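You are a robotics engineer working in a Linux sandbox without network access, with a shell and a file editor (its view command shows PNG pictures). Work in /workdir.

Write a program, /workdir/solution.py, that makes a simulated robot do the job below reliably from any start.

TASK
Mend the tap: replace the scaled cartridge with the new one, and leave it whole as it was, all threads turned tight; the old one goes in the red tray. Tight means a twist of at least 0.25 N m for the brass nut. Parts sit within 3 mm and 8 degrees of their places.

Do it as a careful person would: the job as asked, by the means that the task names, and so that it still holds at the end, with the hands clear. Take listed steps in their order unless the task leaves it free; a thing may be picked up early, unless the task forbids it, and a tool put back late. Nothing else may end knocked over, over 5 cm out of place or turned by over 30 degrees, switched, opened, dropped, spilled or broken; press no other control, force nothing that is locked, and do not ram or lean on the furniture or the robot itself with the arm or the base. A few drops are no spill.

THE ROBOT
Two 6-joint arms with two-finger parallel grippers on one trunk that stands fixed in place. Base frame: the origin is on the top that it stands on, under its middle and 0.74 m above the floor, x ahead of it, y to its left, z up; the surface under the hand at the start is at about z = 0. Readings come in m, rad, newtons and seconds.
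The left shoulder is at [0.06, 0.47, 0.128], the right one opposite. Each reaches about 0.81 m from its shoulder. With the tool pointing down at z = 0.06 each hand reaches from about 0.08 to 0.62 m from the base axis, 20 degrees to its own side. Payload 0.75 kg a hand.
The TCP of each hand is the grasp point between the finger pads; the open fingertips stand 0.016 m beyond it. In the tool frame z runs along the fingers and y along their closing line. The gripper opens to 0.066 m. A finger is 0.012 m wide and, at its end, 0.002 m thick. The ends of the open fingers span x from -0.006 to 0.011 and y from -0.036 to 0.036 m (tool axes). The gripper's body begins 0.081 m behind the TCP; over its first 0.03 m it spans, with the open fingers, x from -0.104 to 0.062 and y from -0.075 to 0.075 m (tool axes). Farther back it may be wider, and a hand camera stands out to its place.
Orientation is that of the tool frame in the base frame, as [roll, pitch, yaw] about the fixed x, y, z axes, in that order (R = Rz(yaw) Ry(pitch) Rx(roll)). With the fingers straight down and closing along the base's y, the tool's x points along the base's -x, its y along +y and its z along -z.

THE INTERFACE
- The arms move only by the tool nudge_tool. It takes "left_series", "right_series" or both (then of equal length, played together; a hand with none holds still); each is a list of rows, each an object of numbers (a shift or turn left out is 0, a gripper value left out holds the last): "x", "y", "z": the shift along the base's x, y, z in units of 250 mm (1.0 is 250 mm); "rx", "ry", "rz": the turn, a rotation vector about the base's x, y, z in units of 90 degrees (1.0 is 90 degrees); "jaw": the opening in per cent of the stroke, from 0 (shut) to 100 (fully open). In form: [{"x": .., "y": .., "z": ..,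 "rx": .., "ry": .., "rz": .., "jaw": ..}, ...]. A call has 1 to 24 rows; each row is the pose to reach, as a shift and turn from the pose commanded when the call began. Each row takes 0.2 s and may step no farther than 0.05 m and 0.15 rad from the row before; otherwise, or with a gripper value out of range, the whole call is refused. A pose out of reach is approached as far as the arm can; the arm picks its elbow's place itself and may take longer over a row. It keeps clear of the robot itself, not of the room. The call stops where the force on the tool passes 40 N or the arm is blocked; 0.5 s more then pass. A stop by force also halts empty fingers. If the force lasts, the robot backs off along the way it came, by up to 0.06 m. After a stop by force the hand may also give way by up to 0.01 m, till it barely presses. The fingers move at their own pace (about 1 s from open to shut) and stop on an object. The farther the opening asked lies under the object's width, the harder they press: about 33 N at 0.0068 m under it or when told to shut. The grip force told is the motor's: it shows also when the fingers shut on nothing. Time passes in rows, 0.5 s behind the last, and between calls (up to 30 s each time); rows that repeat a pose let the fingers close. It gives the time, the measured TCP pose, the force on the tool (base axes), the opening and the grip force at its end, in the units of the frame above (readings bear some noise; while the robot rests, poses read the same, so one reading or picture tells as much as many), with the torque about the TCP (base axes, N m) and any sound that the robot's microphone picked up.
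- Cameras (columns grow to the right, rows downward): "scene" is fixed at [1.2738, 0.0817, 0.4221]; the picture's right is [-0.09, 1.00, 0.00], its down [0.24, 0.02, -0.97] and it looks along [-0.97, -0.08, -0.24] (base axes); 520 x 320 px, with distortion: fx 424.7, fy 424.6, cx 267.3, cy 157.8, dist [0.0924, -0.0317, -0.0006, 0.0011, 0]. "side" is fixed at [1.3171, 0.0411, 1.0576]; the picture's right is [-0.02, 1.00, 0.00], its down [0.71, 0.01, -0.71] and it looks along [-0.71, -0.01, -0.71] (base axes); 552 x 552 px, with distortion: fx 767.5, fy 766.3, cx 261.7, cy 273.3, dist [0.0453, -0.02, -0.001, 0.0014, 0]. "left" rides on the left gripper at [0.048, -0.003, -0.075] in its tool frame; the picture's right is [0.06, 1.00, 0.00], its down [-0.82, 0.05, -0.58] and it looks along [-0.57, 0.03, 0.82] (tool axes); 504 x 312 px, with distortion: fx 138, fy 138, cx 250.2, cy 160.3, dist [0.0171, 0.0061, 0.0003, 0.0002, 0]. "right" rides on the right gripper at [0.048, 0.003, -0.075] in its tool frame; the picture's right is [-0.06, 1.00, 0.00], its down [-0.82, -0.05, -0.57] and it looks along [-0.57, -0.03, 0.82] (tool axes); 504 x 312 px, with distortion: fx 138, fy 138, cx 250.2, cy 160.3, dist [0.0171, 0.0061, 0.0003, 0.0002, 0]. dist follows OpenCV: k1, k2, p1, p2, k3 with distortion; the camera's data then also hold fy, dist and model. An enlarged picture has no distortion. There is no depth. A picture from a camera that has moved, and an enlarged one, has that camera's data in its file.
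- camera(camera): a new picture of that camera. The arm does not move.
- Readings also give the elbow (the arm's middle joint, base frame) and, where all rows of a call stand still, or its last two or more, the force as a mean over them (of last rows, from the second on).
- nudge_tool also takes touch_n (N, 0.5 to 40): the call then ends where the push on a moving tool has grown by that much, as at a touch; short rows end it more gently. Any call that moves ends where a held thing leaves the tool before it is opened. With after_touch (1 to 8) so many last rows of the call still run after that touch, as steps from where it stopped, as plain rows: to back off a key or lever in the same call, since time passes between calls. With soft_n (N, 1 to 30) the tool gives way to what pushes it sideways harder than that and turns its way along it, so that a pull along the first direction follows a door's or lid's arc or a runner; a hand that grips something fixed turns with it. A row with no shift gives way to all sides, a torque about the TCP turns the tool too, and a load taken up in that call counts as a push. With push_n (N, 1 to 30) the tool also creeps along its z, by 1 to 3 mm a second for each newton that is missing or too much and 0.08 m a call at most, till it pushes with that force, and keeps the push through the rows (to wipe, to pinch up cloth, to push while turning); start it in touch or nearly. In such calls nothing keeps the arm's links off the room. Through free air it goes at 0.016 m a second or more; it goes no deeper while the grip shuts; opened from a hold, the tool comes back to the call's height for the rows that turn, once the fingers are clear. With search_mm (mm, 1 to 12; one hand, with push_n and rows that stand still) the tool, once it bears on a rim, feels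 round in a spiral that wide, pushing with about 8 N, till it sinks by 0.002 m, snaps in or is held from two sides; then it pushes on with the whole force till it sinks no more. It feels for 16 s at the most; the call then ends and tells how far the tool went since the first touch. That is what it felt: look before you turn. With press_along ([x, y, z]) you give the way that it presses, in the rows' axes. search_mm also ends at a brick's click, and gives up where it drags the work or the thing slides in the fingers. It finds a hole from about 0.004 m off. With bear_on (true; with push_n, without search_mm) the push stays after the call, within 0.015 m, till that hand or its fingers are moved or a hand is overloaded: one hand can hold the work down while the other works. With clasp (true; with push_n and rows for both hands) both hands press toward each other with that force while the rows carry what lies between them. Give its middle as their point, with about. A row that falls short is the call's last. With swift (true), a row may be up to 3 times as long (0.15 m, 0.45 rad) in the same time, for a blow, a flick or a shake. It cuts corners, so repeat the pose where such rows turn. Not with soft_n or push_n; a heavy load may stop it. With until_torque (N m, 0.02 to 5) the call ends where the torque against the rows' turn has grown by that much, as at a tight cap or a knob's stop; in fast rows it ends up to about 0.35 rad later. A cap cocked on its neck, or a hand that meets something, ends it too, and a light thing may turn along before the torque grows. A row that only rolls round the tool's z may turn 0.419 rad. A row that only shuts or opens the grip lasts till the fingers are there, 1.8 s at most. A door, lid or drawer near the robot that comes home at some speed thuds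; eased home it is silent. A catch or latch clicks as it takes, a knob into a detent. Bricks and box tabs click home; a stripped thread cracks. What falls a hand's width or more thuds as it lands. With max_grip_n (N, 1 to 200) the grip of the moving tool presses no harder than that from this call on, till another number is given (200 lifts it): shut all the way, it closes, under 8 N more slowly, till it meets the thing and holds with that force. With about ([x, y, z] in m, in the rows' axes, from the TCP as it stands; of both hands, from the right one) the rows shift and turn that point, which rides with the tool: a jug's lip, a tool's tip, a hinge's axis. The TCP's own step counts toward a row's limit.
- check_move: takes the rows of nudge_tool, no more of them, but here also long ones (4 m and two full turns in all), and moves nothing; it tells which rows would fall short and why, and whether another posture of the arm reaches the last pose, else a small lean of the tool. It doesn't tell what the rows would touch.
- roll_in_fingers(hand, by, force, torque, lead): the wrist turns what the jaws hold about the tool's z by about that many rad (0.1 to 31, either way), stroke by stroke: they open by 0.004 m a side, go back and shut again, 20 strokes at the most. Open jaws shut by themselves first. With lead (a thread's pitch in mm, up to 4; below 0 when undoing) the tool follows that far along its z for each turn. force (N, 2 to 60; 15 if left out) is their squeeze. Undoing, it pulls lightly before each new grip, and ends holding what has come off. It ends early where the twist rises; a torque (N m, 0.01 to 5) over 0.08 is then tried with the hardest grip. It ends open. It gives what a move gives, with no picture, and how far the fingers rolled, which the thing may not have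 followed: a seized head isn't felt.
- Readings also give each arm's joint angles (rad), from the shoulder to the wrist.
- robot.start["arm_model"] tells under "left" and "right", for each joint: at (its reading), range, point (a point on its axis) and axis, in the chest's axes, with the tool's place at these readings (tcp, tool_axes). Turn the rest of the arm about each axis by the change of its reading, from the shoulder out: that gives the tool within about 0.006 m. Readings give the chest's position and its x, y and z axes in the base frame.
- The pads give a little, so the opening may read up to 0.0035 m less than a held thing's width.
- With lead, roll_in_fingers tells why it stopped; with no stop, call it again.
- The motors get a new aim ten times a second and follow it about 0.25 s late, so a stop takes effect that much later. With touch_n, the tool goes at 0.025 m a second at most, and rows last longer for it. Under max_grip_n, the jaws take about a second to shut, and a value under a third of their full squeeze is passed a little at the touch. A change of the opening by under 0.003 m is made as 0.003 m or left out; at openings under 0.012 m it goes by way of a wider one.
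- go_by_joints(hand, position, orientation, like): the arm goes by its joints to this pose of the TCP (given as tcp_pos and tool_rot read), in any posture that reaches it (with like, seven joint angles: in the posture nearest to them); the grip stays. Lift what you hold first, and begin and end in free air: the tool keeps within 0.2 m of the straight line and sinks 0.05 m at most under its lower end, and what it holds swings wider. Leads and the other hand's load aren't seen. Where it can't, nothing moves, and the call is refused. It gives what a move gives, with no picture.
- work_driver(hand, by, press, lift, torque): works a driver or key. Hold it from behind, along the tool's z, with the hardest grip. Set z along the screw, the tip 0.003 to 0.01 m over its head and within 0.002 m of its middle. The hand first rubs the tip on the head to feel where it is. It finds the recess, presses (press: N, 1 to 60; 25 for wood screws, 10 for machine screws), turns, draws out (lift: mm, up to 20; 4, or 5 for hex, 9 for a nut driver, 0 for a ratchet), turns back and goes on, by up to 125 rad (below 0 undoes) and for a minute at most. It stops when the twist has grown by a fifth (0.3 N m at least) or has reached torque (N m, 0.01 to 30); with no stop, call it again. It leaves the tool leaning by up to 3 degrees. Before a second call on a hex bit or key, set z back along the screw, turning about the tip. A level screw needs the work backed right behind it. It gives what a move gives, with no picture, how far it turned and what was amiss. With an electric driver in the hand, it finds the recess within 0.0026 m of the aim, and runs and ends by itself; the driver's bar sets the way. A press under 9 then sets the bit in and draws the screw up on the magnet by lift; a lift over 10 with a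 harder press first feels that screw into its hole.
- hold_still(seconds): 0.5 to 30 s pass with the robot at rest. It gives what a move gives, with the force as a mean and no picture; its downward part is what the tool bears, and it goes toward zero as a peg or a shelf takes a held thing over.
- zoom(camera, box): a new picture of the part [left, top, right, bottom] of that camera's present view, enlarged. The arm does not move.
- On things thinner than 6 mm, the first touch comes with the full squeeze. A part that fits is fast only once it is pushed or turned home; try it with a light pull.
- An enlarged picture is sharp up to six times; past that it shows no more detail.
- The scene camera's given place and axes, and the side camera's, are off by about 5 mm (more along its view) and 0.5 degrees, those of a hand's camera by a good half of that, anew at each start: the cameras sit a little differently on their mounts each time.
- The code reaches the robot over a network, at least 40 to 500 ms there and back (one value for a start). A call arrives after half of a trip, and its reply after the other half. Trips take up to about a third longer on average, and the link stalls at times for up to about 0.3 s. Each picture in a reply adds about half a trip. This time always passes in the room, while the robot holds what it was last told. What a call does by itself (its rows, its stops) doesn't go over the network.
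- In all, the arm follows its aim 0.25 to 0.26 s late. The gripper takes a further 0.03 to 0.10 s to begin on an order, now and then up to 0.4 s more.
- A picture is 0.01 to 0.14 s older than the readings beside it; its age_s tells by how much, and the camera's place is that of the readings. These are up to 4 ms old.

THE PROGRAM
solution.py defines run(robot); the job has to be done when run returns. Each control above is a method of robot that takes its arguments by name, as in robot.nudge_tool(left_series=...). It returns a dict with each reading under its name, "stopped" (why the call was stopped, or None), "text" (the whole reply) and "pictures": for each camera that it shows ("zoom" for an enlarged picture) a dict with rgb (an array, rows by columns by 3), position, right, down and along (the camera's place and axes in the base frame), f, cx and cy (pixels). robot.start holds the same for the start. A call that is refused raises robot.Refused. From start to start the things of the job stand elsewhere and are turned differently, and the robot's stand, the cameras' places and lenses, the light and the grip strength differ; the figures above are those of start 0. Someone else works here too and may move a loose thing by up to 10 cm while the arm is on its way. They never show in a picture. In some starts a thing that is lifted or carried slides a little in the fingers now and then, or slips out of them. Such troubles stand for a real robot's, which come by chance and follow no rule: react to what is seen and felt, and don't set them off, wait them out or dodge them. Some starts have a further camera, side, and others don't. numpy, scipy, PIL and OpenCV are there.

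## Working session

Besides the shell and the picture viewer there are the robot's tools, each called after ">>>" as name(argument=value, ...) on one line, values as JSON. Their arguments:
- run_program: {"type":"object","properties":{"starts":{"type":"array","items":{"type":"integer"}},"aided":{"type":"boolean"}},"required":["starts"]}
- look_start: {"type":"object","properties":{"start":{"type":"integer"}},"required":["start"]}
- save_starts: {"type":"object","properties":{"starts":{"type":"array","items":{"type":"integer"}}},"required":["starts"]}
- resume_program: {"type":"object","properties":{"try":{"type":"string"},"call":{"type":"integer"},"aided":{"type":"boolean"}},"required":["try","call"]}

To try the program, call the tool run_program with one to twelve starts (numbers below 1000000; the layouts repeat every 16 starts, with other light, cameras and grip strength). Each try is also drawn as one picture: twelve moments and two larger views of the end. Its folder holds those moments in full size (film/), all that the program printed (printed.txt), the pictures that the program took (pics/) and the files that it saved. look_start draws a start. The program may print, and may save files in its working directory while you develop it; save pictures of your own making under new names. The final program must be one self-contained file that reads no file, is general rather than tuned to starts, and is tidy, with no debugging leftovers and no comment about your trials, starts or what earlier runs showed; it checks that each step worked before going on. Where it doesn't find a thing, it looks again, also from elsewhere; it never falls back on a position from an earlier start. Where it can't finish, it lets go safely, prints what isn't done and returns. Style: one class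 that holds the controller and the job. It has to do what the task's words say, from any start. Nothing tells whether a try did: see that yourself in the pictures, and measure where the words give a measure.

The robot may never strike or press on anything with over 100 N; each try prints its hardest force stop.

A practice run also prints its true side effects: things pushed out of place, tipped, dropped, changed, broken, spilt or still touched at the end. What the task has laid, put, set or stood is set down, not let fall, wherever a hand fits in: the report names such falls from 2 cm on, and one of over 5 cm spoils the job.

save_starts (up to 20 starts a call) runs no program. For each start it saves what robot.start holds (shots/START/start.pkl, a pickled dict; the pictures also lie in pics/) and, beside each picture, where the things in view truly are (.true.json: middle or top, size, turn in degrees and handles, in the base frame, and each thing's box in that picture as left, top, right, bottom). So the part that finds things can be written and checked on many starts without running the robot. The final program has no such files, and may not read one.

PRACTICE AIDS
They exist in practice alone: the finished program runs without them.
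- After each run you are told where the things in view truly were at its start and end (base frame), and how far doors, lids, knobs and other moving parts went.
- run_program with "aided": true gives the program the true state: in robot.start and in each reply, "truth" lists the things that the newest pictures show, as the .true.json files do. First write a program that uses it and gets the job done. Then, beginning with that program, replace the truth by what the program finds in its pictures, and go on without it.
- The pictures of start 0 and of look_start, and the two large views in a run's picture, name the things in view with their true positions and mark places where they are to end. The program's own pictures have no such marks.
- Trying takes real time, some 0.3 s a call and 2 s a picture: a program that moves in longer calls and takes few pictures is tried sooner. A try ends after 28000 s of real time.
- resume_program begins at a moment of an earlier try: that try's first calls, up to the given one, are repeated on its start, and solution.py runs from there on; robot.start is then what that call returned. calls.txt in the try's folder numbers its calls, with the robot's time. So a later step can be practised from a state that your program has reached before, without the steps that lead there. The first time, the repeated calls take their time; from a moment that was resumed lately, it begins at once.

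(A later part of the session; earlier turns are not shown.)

>>> run_program(starts=[300,301,302,303,304,305,306,307,309,310,313,315])

```text
start 300: the program ran to its end; ended at 772 s after 501 calls; force stops 0; side effects: none; picture: runs/050_start300/film.png
truly, at the start (base frame, m): new cartridge middle [0.331, 0.147, 0.039], turned 65.0 degrees; cover dome middle [0.453, -0.092, 0.104], turned 135.0 degrees; tap lever middle [0.427, -0.066, 0.14], turned 135.0 degrees; red tray top [0.559, -0.233, 0.012], turned 135.0 degrees; tap leaflet middle [0.196, -0.211, 0.133], turned 140.0 degrees; tap body middle [0.433, -0.072, 0.054], turned 135.0 degrees; blue work mat middle [0.445, -0.078, 0.004], turned 135.0 degrees; red tray middle [0.559, -0.233, 0.018], turned 135.0 degrees
truly, at the end (base frame, m): new cartridge middle [0.453, -0.092, 0.105], turned 135.0 degrees; cover dome middle [0.453, -0.092, 0.104], turned 135.0 degrees; tap lever middle [0.427, -0.067, 0.14], turned 135.0 degrees; scaled cartridge middle [0.552, -0.239, 0.043], turned 105.0 degrees; red tray top [0.559, -0.234, 0.012], turned 135.0 degrees; tap leaflet middle [0.192, -0.217, 0.133], turned 139.0 degrees; charcoal towel middle [0.089, -0.709, 0.408], its own corners [[0.239, -0.838, 0.268], [-0.034, -0.573, 0.265], [-0.056, -0.581, 0.271], [0.202, -0.849, 0.265]], 9% lying open; yellow t-shirt middle [0.348, -0.652, 0.036], its own corners (two of the hem, then the upper outer ends) [[0.398, -0.581, 0.006], [0.357, -0.649, 0.005], [0.244, -0.616, 0.005], [0.441, -0.664, 0.005]], the middle of its top edge [0.265, -0.696, 0.006], 20% lying open; tap body middle [0.433, -0.073, 0.054], turned 135.0 degrees; washing tub middle [0.342, -0.645, 0.043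], turned 135.0 degrees; red tray middle [0.559, -0.234, 0.018], turned 135.0 degrees
the nut slipped out of the fingers; trying again
the new cartridge sits too high; trying again
The tap is mended.

start 301: the program ran to its end; ended at 660 s after 403 calls; force stops 0; side effects: none; picture: runs/050_start301/film.png
truly, at the start (base frame, m): new cartridge middle [0.344, 0.043, 0.039], turned -31.0 degrees; cover dome middle [0.453, -0.092, 0.104], turned 135.0 degrees; tap lever middle [0.427, -0.066, 0.14], turned 135.0 degrees; red tray top [0.559, -0.233, 0.012], turned 135.0 degrees; tap leaflet middle [0.298, -0.248, 0.133], turned 135.0 degrees; tap body middle [0.433, -0.072, 0.054], turned 135.0 degrees; blue work mat middle [0.445, -0.078, 0.004], turned 135.0 degrees; red tray middle [0.559, -0.233, 0.018], turned 135.0 degrees
truly, at the end (base frame, m): new cartridge middle [0.452, -0.092, 0.105], turned -45.0 degrees; cover dome middle [0.452, -0.092, 0.104], turned 135.0 degrees; tap lever middle [0.427, -0.066, 0.14], turned 134.0 degrees; scaled cartridge middle [0.554, -0.24, 0.043], turned 105.0 degrees; red tray top [0.559, -0.233, 0.012], turned 135.0 degrees; tap leaflet middle [0.298, -0.248, 0.133], turned 135.0 degrees; charcoal towel middle [0.089, -0.709, 0.408], its own corners [[0.239, -0.838, 0.268], [-0.034, -0.573, 0.265], [-0.056, -0.581, 0.271], [0.202, -0.849, 0.265]], 9% lying open; yellow t-shirt middle [0.348, -0.652, 0.036], its own corners (two of the hem, then the upper outer ends) [[0.398, -0.581, 0.006], [0.357, -0.649, 0.005], [0.244, -0.616, 0.005], [0.441, -0.664, 0.005]], the middle of its top edge [0.265, -0.696, 0.006], 20% lying open; washing tub middle [0.342, -0.645, 0.043], turned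 135.0 degrees; tap body middle [0.432, -0.073, 0.054], turned 135.0 degrees; red tray middle [0.559, -0.233, 0.018], turned 135.0 degrees
The tap is mended.

start 302: the program ran to its end; ended at 615 s after 395 calls; force stops 0; side effects: none; picture: runs/050_start302/film.png
truly, at the start (base frame, m): new cartridge middle [0.314, 0.018, 0.039], turned -59.0 degrees; cover dome middle [0.453, -0.092, 0.104], turned 135.0 degrees; tap lever middle [0.427, -0.066, 0.14], turned 135.0 degrees; red tray top [0.559, -0.233, 0.012], turned 135.0 degrees; tap leaflet middle [0.189, -0.236, 0.133], turned 127.0 degrees; tap body middle [0.433, -0.072, 0.054], turned 135.0 degrees; blue work mat middle [0.445, -0.078, 0.004], turned 135.0 degrees; red tray middle [0.559, -0.233, 0.018], turned 135.0 degrees
truly, at the end (base frame, m): new cartridge middle [0.453, -0.092, 0.105], turned -46.0 degrees; cover dome middle [0.454, -0.092, 0.104], turned 135.0 degrees; tap lever middle [0.428, -0.066, 0.14], turned 134.0 degrees; scaled cartridge middle [0.553, -0.24, 0.043], turned 105.0 degrees; red tray top [0.559, -0.233, 0.012], turned 135.0 degrees; tap leaflet middle [0.189, -0.236, 0.133], turned 127.0 degrees; charcoal towel middle [0.089, -0.709, 0.408], its own corners [[0.239, -0.838, 0.268], [-0.034, -0.573, 0.265], [-0.056, -0.581, 0.271], [0.202, -0.849, 0.265]], 9% lying open; tap body middle [0.433, -0.072, 0.054], turned 135.0 degrees; yellow t-shirt middle [0.348, -0.652, 0.036], its own corners (two of the hem, then the upper outer ends) [[0.398, -0.581, 0.006], [0.357, -0.649, 0.005], [0.244, -0.616, 0.005], [0.441, -0.664, 0.005]], the middle of its top edge [0.265, -0.696, 0.006], 20% lying open; washing tub middle [0.342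, -0.645, 0.043], turned 135.0 degrees; red tray middle [0.559, -0.233, 0.018], turned 135.0 degrees
The tap is mended.

start 303: the simulator could not run this start; take another

start 304: the program ran to its end; ended at 779 s after 458 calls; force stops 0; side effects: none; picture: runs/050_start304/film.png
truly, at the start (base frame, m): new cartridge middle [0.331, 0.107, 0.039], turned 154.0 degrees; cover dome middle [0.453, -0.092, 0.104], turned 135.0 degrees; tap lever middle [0.427, -0.066, 0.14], turned 135.0 degrees; red tray top [0.559, -0.233, 0.012], turned 135.0 degrees; tap leaflet middle [0.196, -0.208, 0.133], turned 148.0 degrees; tap body middle [0.433, -0.072, 0.054], turned 135.0 degrees; blue work mat middle [0.445, -0.078, 0.004], turned 135.0 degrees; red tray middle [0.559, -0.233, 0.018], turned 135.0 degrees
truly, at the end (base frame, m): new cartridge middle [0.454, -0.092, 0.105], turned 135.0 degrees; cover dome middle [0.453, -0.091, 0.104], turned 136.0 degrees; tap lever middle [0.427, -0.066, 0.14], turned 135.0 degrees; scaled cartridge middle [0.555, -0.241, 0.043], turned 105.0 degrees; red tray top [0.559, -0.233, 0.012], turned 135.0 degrees; tap leaflet middle [0.196, -0.208, 0.133], turned 148.0 degrees; charcoal towel middle [0.089, -0.709, 0.408], its own corners [[0.239, -0.838, 0.268], [-0.034, -0.573, 0.265], [-0.056, -0.581, 0.271], [0.202, -0.849, 0.265]], 9% lying open; yellow t-shirt middle [0.348, -0.652, 0.036], its own corners (two of the hem, then the upper outer ends) [[0.398, -0.581, 0.006], [0.357, -0.649, 0.005], [0.244, -0.616, 0.005], [0.441, -0.664, 0.005]], the middle of its top edge [0.265, -0.696, 0.006], 20% lying open; washing tub middle [0.342, -0.645, 0.043], turned 135.0 degrees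; tap body middle [0.433, -0.072, 0.054], turned 135.0 degrees; red tray middle [0.559, -0.233, 0.018], turned 135.0 degrees
the nut slipped out of the fingers; trying again
The tap is mended.

start 305: the program ran to its end; ended at 870 s after 486 calls; force stops 0; side effects: none; picture: runs/050_start305/film.png
truly, at the start (base frame, m): new cartridge middle [0.308, 0.102, 0.039], turned -44.0 degrees; cover dome middle [0.453, -0.092, 0.104], turned 135.0 degrees; tap lever middle [0.427, -0.066, 0.14], turned 135.0 degrees; red tray top [0.559, -0.233, 0.012], turned 135.0 degrees; tap leaflet middle [0.172, -0.22, 0.133], turned 129.0 degrees; tap body middle [0.433, -0.072, 0.054], turned 135.0 degrees; blue work mat middle [0.445, -0.078, 0.004], turned 135.0 degrees; red tray middle [0.559, -0.233, 0.018], turned 135.0 degrees
truly, at the end (base frame, m): new cartridge middle [0.453, -0.092, 0.105], turned -44.0 degrees; cover dome middle [0.454, -0.092, 0.104], turned 137.0 degrees; tap lever middle [0.427, -0.067, 0.14], turned 136.0 degrees; scaled cartridge middle [0.555, -0.239, 0.043], turned 105.0 degrees; red tray top [0.559, -0.233, 0.012], turned 135.0 degrees; tap leaflet middle [0.172, -0.22, 0.133], turned 129.0 degrees; charcoal towel middle [0.089, -0.709, 0.408], its own corners [[0.239, -0.838, 0.268], [-0.034, -0.573, 0.265], [-0.055, -0.581, 0.27], [0.202, -0.849, 0.265]], 9% lying open; yellow t-shirt middle [0.348, -0.652, 0.036], its own corners (two of the hem, then the upper outer ends) [[0.398, -0.581, 0.006], [0.357, -0.649, 0.005], [0.244, -0.616, 0.005], [0.441, -0.664, 0.005]], the middle of its top edge [0.265, -0.696, 0.006], 20% lying open; tap body middle [0.433, -0.072, 0.054], turned 135.0 degrees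; washing tub middle [0.342, -0.645, 0.043], turned 135.0 degrees; red tray middle [0.559, -0.233, 0.018], turned 135.0 degrees
the lever slipped out of the fingers; trying again
The tap is mended.

start 306: the program ran to its end; ended at 714 s after 439 calls; force stops 0; side effects: none; picture: runs/050_start306/film.png
truly, at the start (base frame, m): new cartridge middle [0.331, 0.147, 0.039], turned -169.0 degrees; cover dome middle [0.453, -0.092, 0.104], turned 135.0 degrees; tap lever middle [0.427, -0.066, 0.14], turned 135.0 degrees; red tray top [0.559, -0.233, 0.012], turned 135.0 degrees; tap leaflet middle [0.205, -0.199, 0.133], turned 136.0 degrees; tap body middle [0.433, -0.072, 0.054], turned 135.0 degrees; blue work mat middle [0.445, -0.078, 0.004], turned 135.0 degrees; red tray middle [0.559, -0.233, 0.018], turned 135.0 degrees
truly, at the end (base frame, m): new cartridge middle [0.453, -0.092, 0.105], turned 134.0 degrees; cover dome middle [0.453, -0.092, 0.104], turned 135.0 degrees; tap lever middle [0.429, -0.065, 0.14], turned 131.0 degrees; scaled cartridge middle [0.556, -0.24, 0.043], turned 105.0 degrees; red tray top [0.559, -0.233, 0.012], turned 135.0 degrees; tap leaflet middle [0.205, -0.199, 0.133], turned 136.0 degrees; charcoal towel middle [0.089, -0.709, 0.408], its own corners [[0.239, -0.838, 0.268], [-0.034, -0.573, 0.265], [-0.056, -0.581, 0.271], [0.202, -0.849, 0.265]], 9% lying open; yellow t-shirt middle [0.348, -0.652, 0.036], its own corners (two of the hem, then the upper outer ends) [[0.398, -0.581, 0.006], [0.357, -0.649, 0.005], [0.244, -0.616, 0.005], [0.441, -0.664, 0.005]], the middle of its top edge [0.265, -0.696, 0.006], 20% lying open; washing tub middle [0.342, -0.645, 0.043], turned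 135.0 degrees; tap body middle [0.433, -0.073, 0.054], turned 135.0 degrees; red tray middle [0.559, -0.233, 0.018], turned 135.0 degrees
The tap is mended.

start 307: the program ran to its end; ended at 903 s after 497 calls; force stops 0; side effects: none; picture: runs/050_start307/film.png
truly, at the start (base frame, m): new cartridge middle [0.342, 0.089, 0.039], turned -152.0 degrees; cover dome middle [0.453, -0.092, 0.104], turned 135.0 degrees; tap lever middle [0.427, -0.066, 0.14], turned 135.0 degrees; red tray top [0.559, -0.233, 0.012], turned 135.0 degrees; tap leaflet middle [0.2, -0.191, 0.133], turned 139.0 degrees; tap body middle [0.433, -0.072, 0.054], turned 135.0 degrees; blue work mat middle [0.445, -0.078, 0.004], turned 135.0 degrees; red tray middle [0.559, -0.233, 0.018], turned 135.0 degrees
truly, at the end (base frame, m): new cartridge middle [0.452, -0.092, 0.105], turned -45.0 degrees; cover dome middle [0.454, -0.092, 0.104], turned 136.0 degrees; tap lever middle [0.427, -0.067, 0.14], turned 136.0 degrees; scaled cartridge middle [0.553, -0.24, 0.043], turned 105.0 degrees; red tray top [0.559, -0.233, 0.012], turned 135.0 degrees; tap leaflet middle [0.2, -0.191, 0.133], turned 139.0 degrees; charcoal towel middle [0.089, -0.709, 0.408], its own corners [[0.239, -0.838, 0.268], [-0.034, -0.573, 0.265], [-0.056, -0.581, 0.271], [0.202, -0.849, 0.265]], 9% lying open; yellow t-shirt middle [0.348, -0.652, 0.036], its own corners (two of the hem, then the upper outer ends) [[0.398, -0.581, 0.006], [0.357, -0.649, 0.005], [0.244, -0.616, 0.005], [0.441, -0.664, 0.005]], the middle of its top edge [0.265, -0.696, 0.006], 20% lying open; tap body middle [0.433, -0.072, 0.054], turned 135.0 degrees; washing tub middle [0.342, -0.645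, 0.043], turned 135.0 degrees; red tray middle [0.559, -0.233, 0.018], turned 135.0 degrees
the new cartridge sits too high; trying again
The tap is mended.

start 309: the program ran to its end; ended at 627 s after 382 calls; force stops 0; side effects: none; picture: runs/050_start309/film.png
truly, at the start (base frame, m): new cartridge middle [0.356, 0.052, 0.039], turned 97.0 degrees; cover dome middle [0.262, -0.099, 0.104], turned 45.0 degrees; tap lever middle [0.287, -0.073, 0.14], turned 45.0 degrees; red tray top [0.12, -0.205, 0.012], turned 45.0 degrees; folded t-shirt middle [0.361, 0.675, 0.036], turned 46.0 degrees; folded t-shirt middle [0.365, 0.667, 0.015], turned 44.0 degrees; pile board middle [0.366, 0.666, 0.003], turned 45.0 degrees; tap body middle [0.281, -0.079, 0.054], turned 45.0 degrees; red tray middle [0.12, -0.205, 0.018], turned 45.0 degrees; tap leaflet middle [0.226, 0.195, 0.133], turned 49.0 degrees; blue work mat middle [0.276, -0.092, 0.004], turned 45.0 degrees
truly, at the end (base frame, m): new cartridge middle [0.262, -0.098, 0.105], turned 45.0 degrees; cover dome middle [0.262, -0.098, 0.104], turned 45.0 degrees; tap lever middle [0.287, -0.073, 0.14], turned 46.0 degrees; scaled cartridge middle [0.124, -0.212, 0.043], turned 75.0 degrees; red tray top [0.12, -0.205, 0.012], turned 45.0 degrees; tap leaflet middle [0.226, 0.195, 0.133], turned 49.0 degrees; red tray middle [0.12, -0.205, 0.018], turned 45.0 degrees; tap body middle [0.282, -0.079, 0.054], turned 45.0 degrees; blue work mat middle [0.276, -0.092, 0.004], turned 45.0 degrees; folded t-shirt middle [0.361, 0.675, 0.036], turned 46.0 degrees
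The tap is mended.

start 310: the program ran to its end; ended at 672 s after 443 calls; force stops 1, the hardest at 41 N; side effects: none; picture: runs/050_start310/film.png
truly, at the start (base frame, m): new cartridge middle [0.426, 0.054, 0.039], turned 103.0 degrees; cover dome middle [0.262, -0.099, 0.104], turned 45.0 degrees; tap lever middle [0.287, -0.073, 0.14], turned 45.0 degrees; red tray top [0.12, -0.205, 0.012], turned 45.0 degrees; tap body middle [0.281, -0.079, 0.054], turned 45.0 degrees; blue work mat middle [0.276, -0.092, 0.004], turned 45.0 degrees; folded t-shirt middle [0.361, 0.675, 0.036], turned 46.0 degrees; red tray middle [0.12, -0.205, 0.018], turned 45.0 degrees; folded t-shirt middle [0.365, 0.667, 0.015], turned 44.0 degrees; pile board middle [0.366, 0.666, 0.003], turned 45.0 degrees; tap leaflet middle [0.21, 0.204, 0.133], turned 36.0 degrees
truly, at the end (base frame, m): new cartridge middle [0.28, -0.099, 0.105], turned -124.0 degrees; cover dome middle [0.28, -0.098, 0.104], turned 57.0 degrees; tap lever middle [0.299, -0.068, 0.14], turned 58.0 degrees; scaled cartridge middle [0.124, -0.21, 0.043], turned 76.0 degrees; red tray top [0.121, -0.205, 0.012], turned 45.0 degrees; tap leaflet middle [0.21, 0.204, 0.133], turned 36.0 degrees; red tray middle [0.121, -0.205, 0.018], turned 45.0 degrees; tap body middle [0.295, -0.075, 0.054], turned 57.0 degrees; blue work mat middle [0.276, -0.092, 0.004], turned 45.0 degrees; folded t-shirt middle [0.361, 0.675, 0.036], turned 46.0 degrees
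the new cartridge sits too high; trying again
the hand met something; trying again
The tap is mended.

start 313: the simulator could not run this start; take another

start 315: the program ran to its end; ended at 876 s after 471 calls; force stops 0; side effects: none; picture: runs/050_start315/film.png
truly, at the start (base frame, m): new cartridge middle [0.448, 0.07, 0.039], turned 86.0 degrees; cover dome middle [0.453, -0.092, 0.104], turned 135.0 degrees; tap lever middle [0.427, -0.066, 0.14], turned 135.0 degrees; red tray top [0.559, -0.233, 0.012], turned 135.0 degrees; tap leaflet middle [0.189, -0.217, 0.133], turned 136.0 degrees; tap body middle [0.433, -0.072, 0.054], turned 135.0 degrees; blue work mat middle [0.445, -0.078, 0.004], turned 135.0 degrees; red tray middle [0.559, -0.233, 0.018], turned 135.0 degrees
truly, at the end (base frame, m): new cartridge middle [0.452, -0.093, 0.105], turned 134.0 degrees; cover dome middle [0.453, -0.093, 0.104], turned 135.0 degrees; tap lever middle [0.427, -0.067, 0.14], turned 136.0 degrees; scaled cartridge middle [0.553, -0.24, 0.043], turned 105.0 degrees; red tray top [0.559, -0.233, 0.012], turned 135.0 degrees; tap leaflet middle [0.189, -0.217, 0.133], turned 136.0 degrees; charcoal towel middle [0.089, -0.709, 0.408], its own corners [[0.239, -0.838, 0.268], [-0.034, -0.573, 0.265], [-0.056, -0.581, 0.271], [0.202, -0.849, 0.265]], 9% lying open; yellow t-shirt middle [0.348, -0.652, 0.036], its own corners (two of the hem, then the upper outer ends) [[0.398, -0.581, 0.006], [0.357, -0.649, 0.005], [0.244, -0.616, 0.005], [0.441, -0.664, 0.005]], the middle of its top edge [0.265, -0.696, 0.006], 20% lying open; washing tub middle [0.342, -0.645, 0.043], turned 135.0 degrees; tap body middle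 [0.433, -0.073, 0.054], turned 135.0 degrees; red tray middle [0.559, -0.233, 0.018], turned 135.0 degrees
the new cartridge sits too high; trying again
The tap is mended.
```

View /workdir/runs/050_start310/film.png

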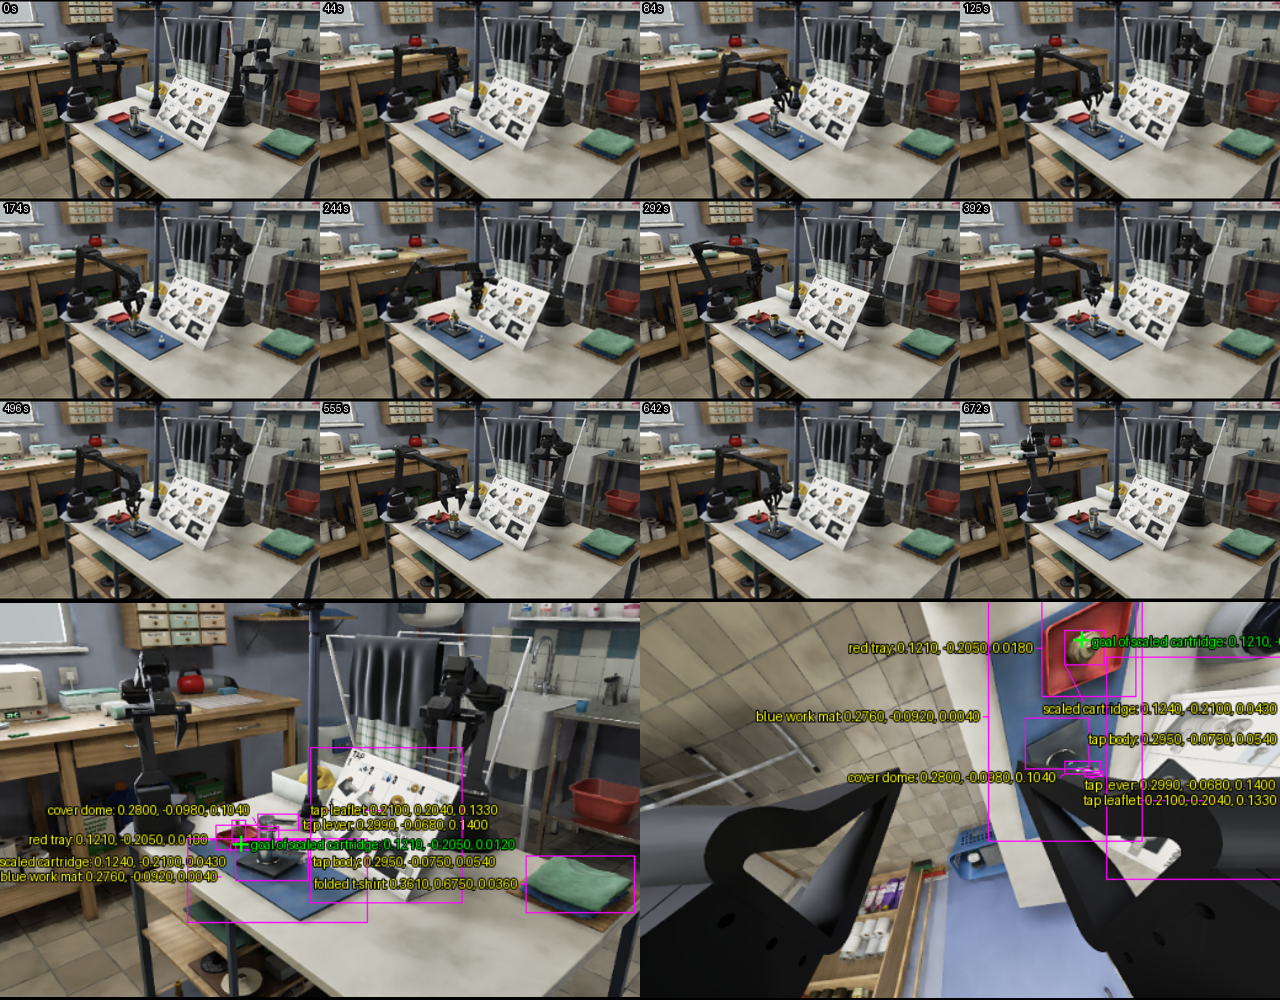

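```bash
cd /workdir/runs/050_start310 && ls && ls pics | wc -l && cat printed.txt && head -5 calls.txt && grep -n -i "stop\|force" calls.txt | head -40; wc calls.txt
```

```text
calls.txt
film
film.png
pics
printed.txt
solution.py
302
the new cartridge sits too high; trying again
the hand met something; trying again
The tap is mended.
1 3.3 s go_by_joints
2 7.3 s nudge_tool
3 8.1 s go_by_joints
4 12.3 s nudge_tool
5 12.3 s camera
 443 1772 9354 calls.txt
```

```bash
cd /workdir/runs/050_start310 && awk '{printf "%s:%s:%s ", $1,$2,substr($4,1,4)} END{print ""}' calls.txt | fold -w 220 | tail -22; ls film; cat /workdir/dev/h2.py
```

```text
29:230.6:nudg 130:230.6:came 131:231.5:nudg 132:233.0:nudg 133:234.5:nudg 134:238.7:nudg 135:238.7:zoom 136:244.2:nudg 137:248.7:nudg 138:248.8:came 139:248.9:zoom 140:250.7:nudg 141:252.0:nudg 142:253.0:nudg 143:254.8:n
udg 144:255.5:nudg 145:255.6:came 146:255.7:zoom 147:256.0:came 148:256.0:came 149:260.3:nudg 150:263.7:nudg 151:263.7:came 152:263.9:zoom 153:265.5:nudg 154:265.6:came 155:267.0:nudg 156:268.6:nudg 157:269.8:nudg 158:27
3.1:nudg 159:273.2:zoom 160:277.4:nudg 161:281.0:nudg 162:281.0:came 163:281.2:zoom 164:283.2:nudg 165:284.8:nudg 166:285.8:nudg 167:287.4:nudg 168:288.7:nudg 169:288.8:came 170:289.1:zoom 171:292.1:nudg 172:292.2:came 1
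73:292.3:came 174:292.4:came 175:297.5:nudg 176:301.2:nudg 177:301.3:came 178:301.4:zoom 179:303.4:nudg 180:303.4:came 181:303.6:zoom 182:305.1:nudg 183:306.6:nudg 184:308.0:nudg 185:309.4:nudg 186:310.5:nudg 187:312.9:n
udg 188:312.9:zoom 189:316.9:nudg 190:320.4:nudg 191:324.0:nudg 192:324.1:came 193:324.2:zoom 194:325.8:nudg 195:327.2:nudg 196:328.5:nudg 197:328.6:came 198:328.8:zoom 199:330.4:nudg 200:331.8:nudg 201:333.1:nudg 202:33
4.5:nudg 203:335.9:nudg 204:337.2:nudg 205:338.8:nudg 206:341.8:nudg 207:344.7:nudg 208:346.1:nudg 209:347.4:nudg 210:348.4:nudg 211:350.2:nudg 212:351.6:nudg 213:351.6:came 214:351.7:zoom 215:351.9:came 216:352.0:came 2
17:356.6:nudg 218:356.8:came 219:356.9:zoom 220:359.0:nudg 221:359.1:came 222:359.2:zoom 223:360.8:nudg 224:362.4:nudg 225:363.8:nudg 226:365.1:nudg 227:366.1:nudg 228:368.4:nudg 229:368.5:zoom 230:372.6:nudg 231:376.1:n
udg 232:376.2:came 233:376.3:zoom 234:378.0:nudg 235:378.0:came 236:378.2:zoom 237:379.9:nudg 238:381.2:nudg 239:382.6:nudg 240:383.9:nudg 241:385.3:nudg 242:386.6:nudg 243:388.0:nudg 244:389.4:nudg 245:390.7:nudg 246:39
2.3:nudg 247:393.7:nudg 248:393.7:came 249:393.9:zoom 250:394.0:came 251:394.1:came 252:399.1:nudg 253:403.2:nudg 254:403.3:came 255:403.4:zoom 256:405.3:nudg 257:405.4:came 258:405.5:zoom 259:406.4:nudg 260:408.1:nudg 2
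61:409.4:nudg 262:410.9:nudg 263:412.6:nudg 264:414.9:nudg 265:415.0:zoom 266:420.1:nudg 267:424.4:nudg 268:424.5:came 269:424.6:zoom 270:426.2:nudg 271:427.5:nudg 272:428.9:nudg 273:428.9:came 274:429.1:zoom 275:430.6:n
udg 276:432.0:nudg 277:433.4:nudg 278:434.8:nudg 279:436.1:nudg 280:437.5:nudg 281:438.9:nudg 282:440.2:nudg 283:441.6:nudg 284:442.9:nudg 285:443.9:nudg 286:445.7:nudg 287:446.4:nudg 288:446.5:came 289:446.6:zoom 290:44
6.8:came 291:446.9:came 292:449.9:nudg 293:449.9:came 294:451.4:nudg 295:451.4:came 296:453.9:nudg 297:453.9:came 298:455.6:nudg 299:456.9:nudg 300:458.4:nudg 301:461.6:nudg 302:464.7:nudg 303:466.1:nudg 304:467.2:nudg 3
05:471.0:nudg 306:471.1:came 307:472.5:nudg 308:474.1:nudg 309:477.3:nudg 310:480.5:nudg 311:481.8:nudg 312:482.8:nudg 313:486.6:nudg 314:486.7:came 315:488.2:nudg 316:489.9:nudg 317:493.0:nudg 318:496.2:nudg 319:497.6:n
udg 320:498.7:nudg 321:502.5:nudg 322:502.5:came 323:503.9:nudg 324:505.4:nudg 325:508.6:nudg 326:511.7:nudg 327:513.8:hold 328:515.1:nudg 329:516.7:nudg 330:517.5:go_b 331:520.8:nudg 332:520.9:came 333:522.5:nudg 334:52
2.5:came 335:522.6:came 336:524.2:go_b 337:529.2:nudg 338:534.0:nudg 339:534.1:came 340:535.5:nudg 341:535.6:came 342:538.0:nudg 343:538.1:came 344:539.7:nudg 345:541.4:nudg 346:542.3:nudg 347:543.7:nudg 348:544.6:nudg 3
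49:545.4:go_b 350:546.3:nudg 351:546.4:came 352:547.8:nudg 353:549.3:nudg 354:550.7:nudg 355:552.0:nudg 356:553.0:nudg 357:553.8:go_b 358:555.3:nudg 359:555.4:came 360:555.5:came 361:560.6:nudg 362:564.8:nudg 363:568.9:n
udg 364:569.0:came 365:569.1:zoom 366:571.0:nudg 367:571.1:came 368:571.2:zoom 369:572.1:nudg 370:573.9:nudg 371:575.5:nudg 372:577.9:nudg 373:578.0:zoom 374:582.3:nudg 375:586.2:nudg 376:586.3:came 377:586.5:zoom 378:58
8.0:nudg 379:588.1:came 380:588.2:zoom 381:590.0:nudg 382:591.5:nudg 383:593.1:nudg 384:594.5:nudg 385:595.9:nudg 386:597.2:nudg 387:598.6:nudg 388:600.1:nudg 389:601.7:nudg 390:603.1:nudg 391:604.4:nudg 392:605.4:nudg 3
93:607.2:nudg 394:607.9:nudg 395:608.0:came 396:608.1:zoom 397:608.3:came 398:608.4:came 399:612.8:nudg 400:616.4:nudg 401:616.4:came 402:616.7:zoom 403:618.8:nudg 404:618.8:came 405:619.0:zoom 406:620.1:nudg 407:621.9:n
udg 408:623.3:nudg 409:624.6:nudg 410:626.3:nudg 411:628.6:nudg 412:628.7:zoom 413:633.8:nudg 414:638.1:nudg 415:638.2:came 416:638.3:zoom 417:640.0:nudg 418:640.0:came 419:640.2:zoom 420:641.8:nudg 421:643.4:nudg 422:64
4.8:nudg 423:646.1:nudg 424:647.5:nudg 425:648.8:nudg 426:649.8:nudg 427:651.5:nudg 428:652.5:nudg 429:652.6:came 430:652.7:zoom 431:653.1:came 432:653.1:came 433:656.3:nudg 434:656.4:came 435:658.0:nudg 436:659.3:nudg 4
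37:660.7:nudg 438:663.1:nudg 439:664.6:nudg 440:666.3:nudg 441:666.4:came 442:666.5:came 443:672.4:nudg 
00_0s.png
01_44s.png
02_84s.png
03_125s.png
04_174s.png
05_244s.png
06_292s.png
07_392s.png
08_496s.png
09_555s.png
10_642s.png
11_672s.png
import pickle, time, traceback, numpy as np, cv2
import tap
from tap import *
np.set_printoptions(precision=1,suppress=True,linewidth=170)
TN={'lever':'tap lever','dome':'cover dome','nut':'brass nut','old cartridge':'scaled cartridge','new cartridge':'new cartridge'}
CENTRE={'lever':(.0365,0,.0175),'dome':(0,0,.016),'nut':(0,0,.01),OLD:(0,0,.031),NEW:(0,0,.031)}
def true_name(truth,name):
    if TN[name] in truth: return TN[name]
    for k in truth:
        if name=='nut' and 'nut' in k: return k
def true_tap(truth):
    t=truth['tap body']; return flat(t['centre'][0],t['centre'][1],np.radians(t['yaw']))@pose(p=[-0.028,0,0])
KEEP=('robot','pics','snaps','log')
deg=lambda T:np.degrees(np.arccos(np.clip(T[2,2],-1,1)))
class Dev(TapMender):
    SAVE=True; WATCH=False
    def __init__(s,robot,load=None,n=None):
        s.pics=[]; s.snaps={}; s.log=[]
        if load:
            s.__dict__.update(pickle.loads(pickle.load(open(load,'rb'))[n])); s.robot=robot
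            if 'right_tcp_pos' in robot.start: s.now=robot.start
            return
        s.n=0; s.step=0; s.truth={}; s.fresh=set(); s.tag=''
        super().__init__(robot); s.aided=bool(robot.start.get('truth')); s.take(robot.start)
    def take(s,r):
        if r.get('truth') is None: return
        s.fresh=set()
        for t in r['truth']:
            if 'centre' in t: s.truth[t['name']]=t; s.fresh.add(t['name'])
    def say(s,*a): print(f"[{s.n} {s.now.get('t',0):.0f}s]",*a)
    def call(s,name,**a):
        try: r=super().call(name,**a)
        finally: s.n+=1
        if r.get('stopped'): s.say('STOP',name,r['stopped'][:90])
        odd=[l for l in r['text'].split('\n') if l and not l.startswith(('hardest press','left_','right_','chest','t:','stops so','stopped','right joints','left joints'))]
        if odd and name not in('camera','zoom'): s.say('TEXT',name,[o[:140] for o in odd])
        s.take(r)
        if s.hand and 'right_tcp_pos' in r:
            s.log.append((s.n,name,r['t'],s.hand,s.tool(),s.opening(),r[s.hand+'_contact_force'],r[s.hand+'_moment'],s.tag))
        return r
    def keep(s,p,kind):
        if s.SAVE:
            s.pics.append(dict(pic=p,kind=kind,n=s.n,tag=s.tag,truth={k:s.truth[k] for k in s.truth},fresh=set(s.fresh),state=s.state.copy(),held=s.held,hold=s.hold,on_tap=dict(s.on_tap),loose=dict(s.loose),lost=dict(s.lost),leaflet=s.leaflet))
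            if len(s.pics)>3: s.pack(s.pics[-4])
    def pack(s,e):
        p=e['pic']
        if 'png' not in p: e['pic']={k:v for k,v in p.items() if k not in('rgb','layers','mask')}; e['pic']['png']=cv2.imencode('.jpg',p['rgb'].astype(np.uint8),[1,97,cv2.IMWRITE_JPEG_SAMPLING_FACTOR,cv2.IMWRITE_JPEG_SAMPLING_FACTOR_444])[1]
    def look(s,c):
        p=super().look(c); s.keep(p,'wide'); return p
    def close_up(s,c,point,r):
        p=super().close_up(c,point,r); s.keep(p,'zoom'); return p
    def find_leaflet(s,pics):
        L0=s.leaflet; super().find_leaflet(pics)
        if s.aided and 'tap leaflet' in s.truth and (s.leaflet is not L0 or s.step in(2,11)):
            l=s.truth['tap leaflet']; L=flat(*l['centre'][:2],np.radians(l['yaw']))@pose(p=[0,-.0965,0]); D=inv(L)@inv(s.frame())@s.leaflet
            s.say('leaflet err',D[:2,3]*1e3,'%.1f'%np.degrees(yaw_of(D)))
    def bear_down(s,f):
        r=super().bear_down(f); s.show(f'bore {f}'); return r
    def register(s,pic,reaches=(10,5,3)):
        before=s.tool() if s.hand==pic['camera'] else None; pl=s.where('plate')
        a=super().register(pic,reaches)
        if before is not None:
            d=gap(inv(pl)@before,inv(s.where('plate'))@s.tool())
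            bad=sum(v[0] for v in a.values())<.6*sum(v[1] for v in a.values())
            if length(d[:3])>.0025 or sum(v[0] for v in a.values())<.4*sum(v[1] for v in a.values()): s.say('reg','BAD' if bad else '',d[:3]*1e3,list(a.values()))
        return a
    def frame(s):
        return s.where('plate')@inv(true_tap(s.truth)) if 'tap body' in s.truth else np.eye(4)
    def at(s,P): return (put(inv(s.where('plate')),P)*1e3).round().astype(int)
    def err(s,name,T):
        k=true_name(s.truth,name) if s.aided else None
        if T is None: return ''
        msg=f'tilt {deg(T):.0f}'
        if not k: return msg
        t=s.truth[k]; e=(put(T,CENTRE[name])-put(s.frame(),t['centre']))*1e3; per=np.degrees(PARTS[name].period)
        msg+=f"/{t['tilt']} err {e}"
        if per and t['tilt']<30: msg+=' yaw %.0f'%((np.degrees(yaw_of(inv(s.frame())@T))-t['yaw']+per/2)%per-per/2)
        return msg+('' if k in s.fresh else ' (stale)')
    def match(s,name,pic,T,steps,*a,**k):
        r=super().match(name,pic,T,steps,*a,**k); s.last=r[0]; s.lasts=getattr(s,'lasts',[])[-5:]+[round(float(r[0]),2)]; return r
    def locate(s,name):
        s.tag='locate '+name; s.lasts=[]
        try: super().locate(name)
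        finally: s.say(f'locate {name} {s.lasts}',*([s.at(s.middle_of(name)),s.err(name,s.loose[name])] if name in s.loose else []))
    def examine(s,name,spot):
        s.tag='examine '+name; score,T=super().examine(name,spot)
        s.say(f'examine {name} {score:.2f} spot',s.at(spot),s.err(name,T)); return score,T
    def search(s,name):
        s.tag='search '+name; s.say('search',name,s.at(s.lost[name])); return super().search(name)
    def suspects(s,last,pics):
        r=super().suspects(last,pics); k=true_name(s.truth,next(iter(s.lost))) if s.aided else None
        if k:
            c=put(s.frame(),s.truth[k]['centre']); d=[length((x-c)[:2]) for x in r]; s.say('suspects: truth',s.at(c),'tilt',s.truth[k]['tilt'],'rank',int(np.argmin(d)),'off %.0f'%(min(d)*1e3),'' if k in s.fresh else '(stale)')
        return r
    def find_again(s,box,pic):
        b=s.where(box); super().find_again(box,pic); s.say("find_again",box,gap(b,s.where(box))[:2]*1e3)
    def measure_hold(s):
        s.tag='hold '+str(s.held); before=s.hold; s.lasts=[]; super().measure_hold(); d=gap(before,s.hold)
        s.say(f"hold {s.held} {s.lasts} d",d[[0,2]]*1e3,'%.1f'%np.degrees(d[4]),s.err(s.held,s.pose_of(s.held)))
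    def show(s,tag):
        T=inv(s.where('plate'))@s.tool(); h=s.hand
        s.say(tag,h[0],T[:3,3]*1e3,'tilt',np.degrees(T[:2,2]),'hd %.0f'%np.degrees(np.arctan2(-T[1,0],-T[0,0])),'F',s.now[h+'_contact_force'],'Mz',s.now[h+'_moment'][2],'w',s.opening())
    def close_on(s,name,grasp):
        try: return super().close_on(name,grasp)
        finally: s.show('closed on '+name)
    def lower(s,yaw):
        n=s.n; r=super().lower(yaw); s.show(f'lowered {s.held} high {r*1e3:.1f} calls {s.n-n}'); return r
    def seen_on_tap(s,name):
        s.tag='seat '+name; score,T=super().seen_on_tap(name); ref=s.heights.get(OLD if name==NEW else name,(0,PARTS[name].seat))
        s.say(f'seen {name} {score:.2f} rise {(T[2,3]-ref[1])*1e3:.1f}',s.err(name,T)); return score,T
    def spin(s,angle,step=0.4,**how):
        r0=s.roll(); r=super().spin(angle,step,**how)
        if s.opening()<0.055: s.show(f'spin {s.roll()-r0:.2f}')
        return r
    def let_go(s):
        s.show(f'let go {s.held} tilt {deg(s.pose_of(s.held)):.0f}'); return super().let_go()
    def steps(s): return super().steps()[s.step:]
    def free_hand(s):
        s.snaps[s.n]=pickle.dumps({k:v for k,v in s.__dict__.items() if k not in KEEP}); return super().free_hand()
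    def attempt(s,step,*args):
        s.say('=====',step.__name__,*args); s.tag=step.__name__
        r=super().attempt(step,*args); s.step+=1
        return r
    def go(s):
        import sys,io
        real=sys.stdout; sys.stdout=buf=io.StringIO()
        try: s.mend()
        except Exception: traceback.print_exc(file=sys.stdout)
        finally:
            sys.stdout=real; text=buf.getvalue(); open('full.txt','w').write(text)
            print('\n'.join(l[:150].replace('; trying again','') for l in text.split('\n') if l and (l[0]!='[' or 'leant' in l or 'STOP' in l and 'torque grew' not in l and 'left the tool' not in l))[-700:])
            for e in s.pics: s.pack(e)
            pickle.dump(s.snaps,open('snaps.pkl','wb')); pickle.dump(s.pics,open('data.pkl','wb')); pickle.dump(s.log,open('log.pkl','wb'))
            s.say('end; cpu %.0f s'%time.process_time())
def unpack(e):
    p=dict(e['pic']); p['rgb']=cv2.imdecode(p['png'],1).astype(np.float32); p['mask']=TapMender.hidden(None,p,[]); p['least']=.8; return p
def mind(e):
    b=TapMender.__new__(TapMender); b.state=e['state']; b.arm_radius=.026; b.held=e['held']; b.hold=e['hold']; b.lost=dict(e.get('lost',{}))
    b.on_tap=dict(e['on_tap']) if isinstance(e['on_tap'],dict) else {n:np.eye(4) for n in e['on_tap']}; b.loose={}
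    for n,v in e['loose'].items(): b.loose[n]=b.landed(n,flat(*v[1])) if isinstance(v,tuple) else v
    if e.get('leaflet') is not None: b.leaflet=e['leaflet']
    else: l=e['truth']['tap leaflet']; b.leaflet=b.where('plate')@inv(true_tap(e['truth']))@flat(*l['centre'][:2],np.radians(l['yaw']))@pose(p=[0,-.0965,0])
    return b
```

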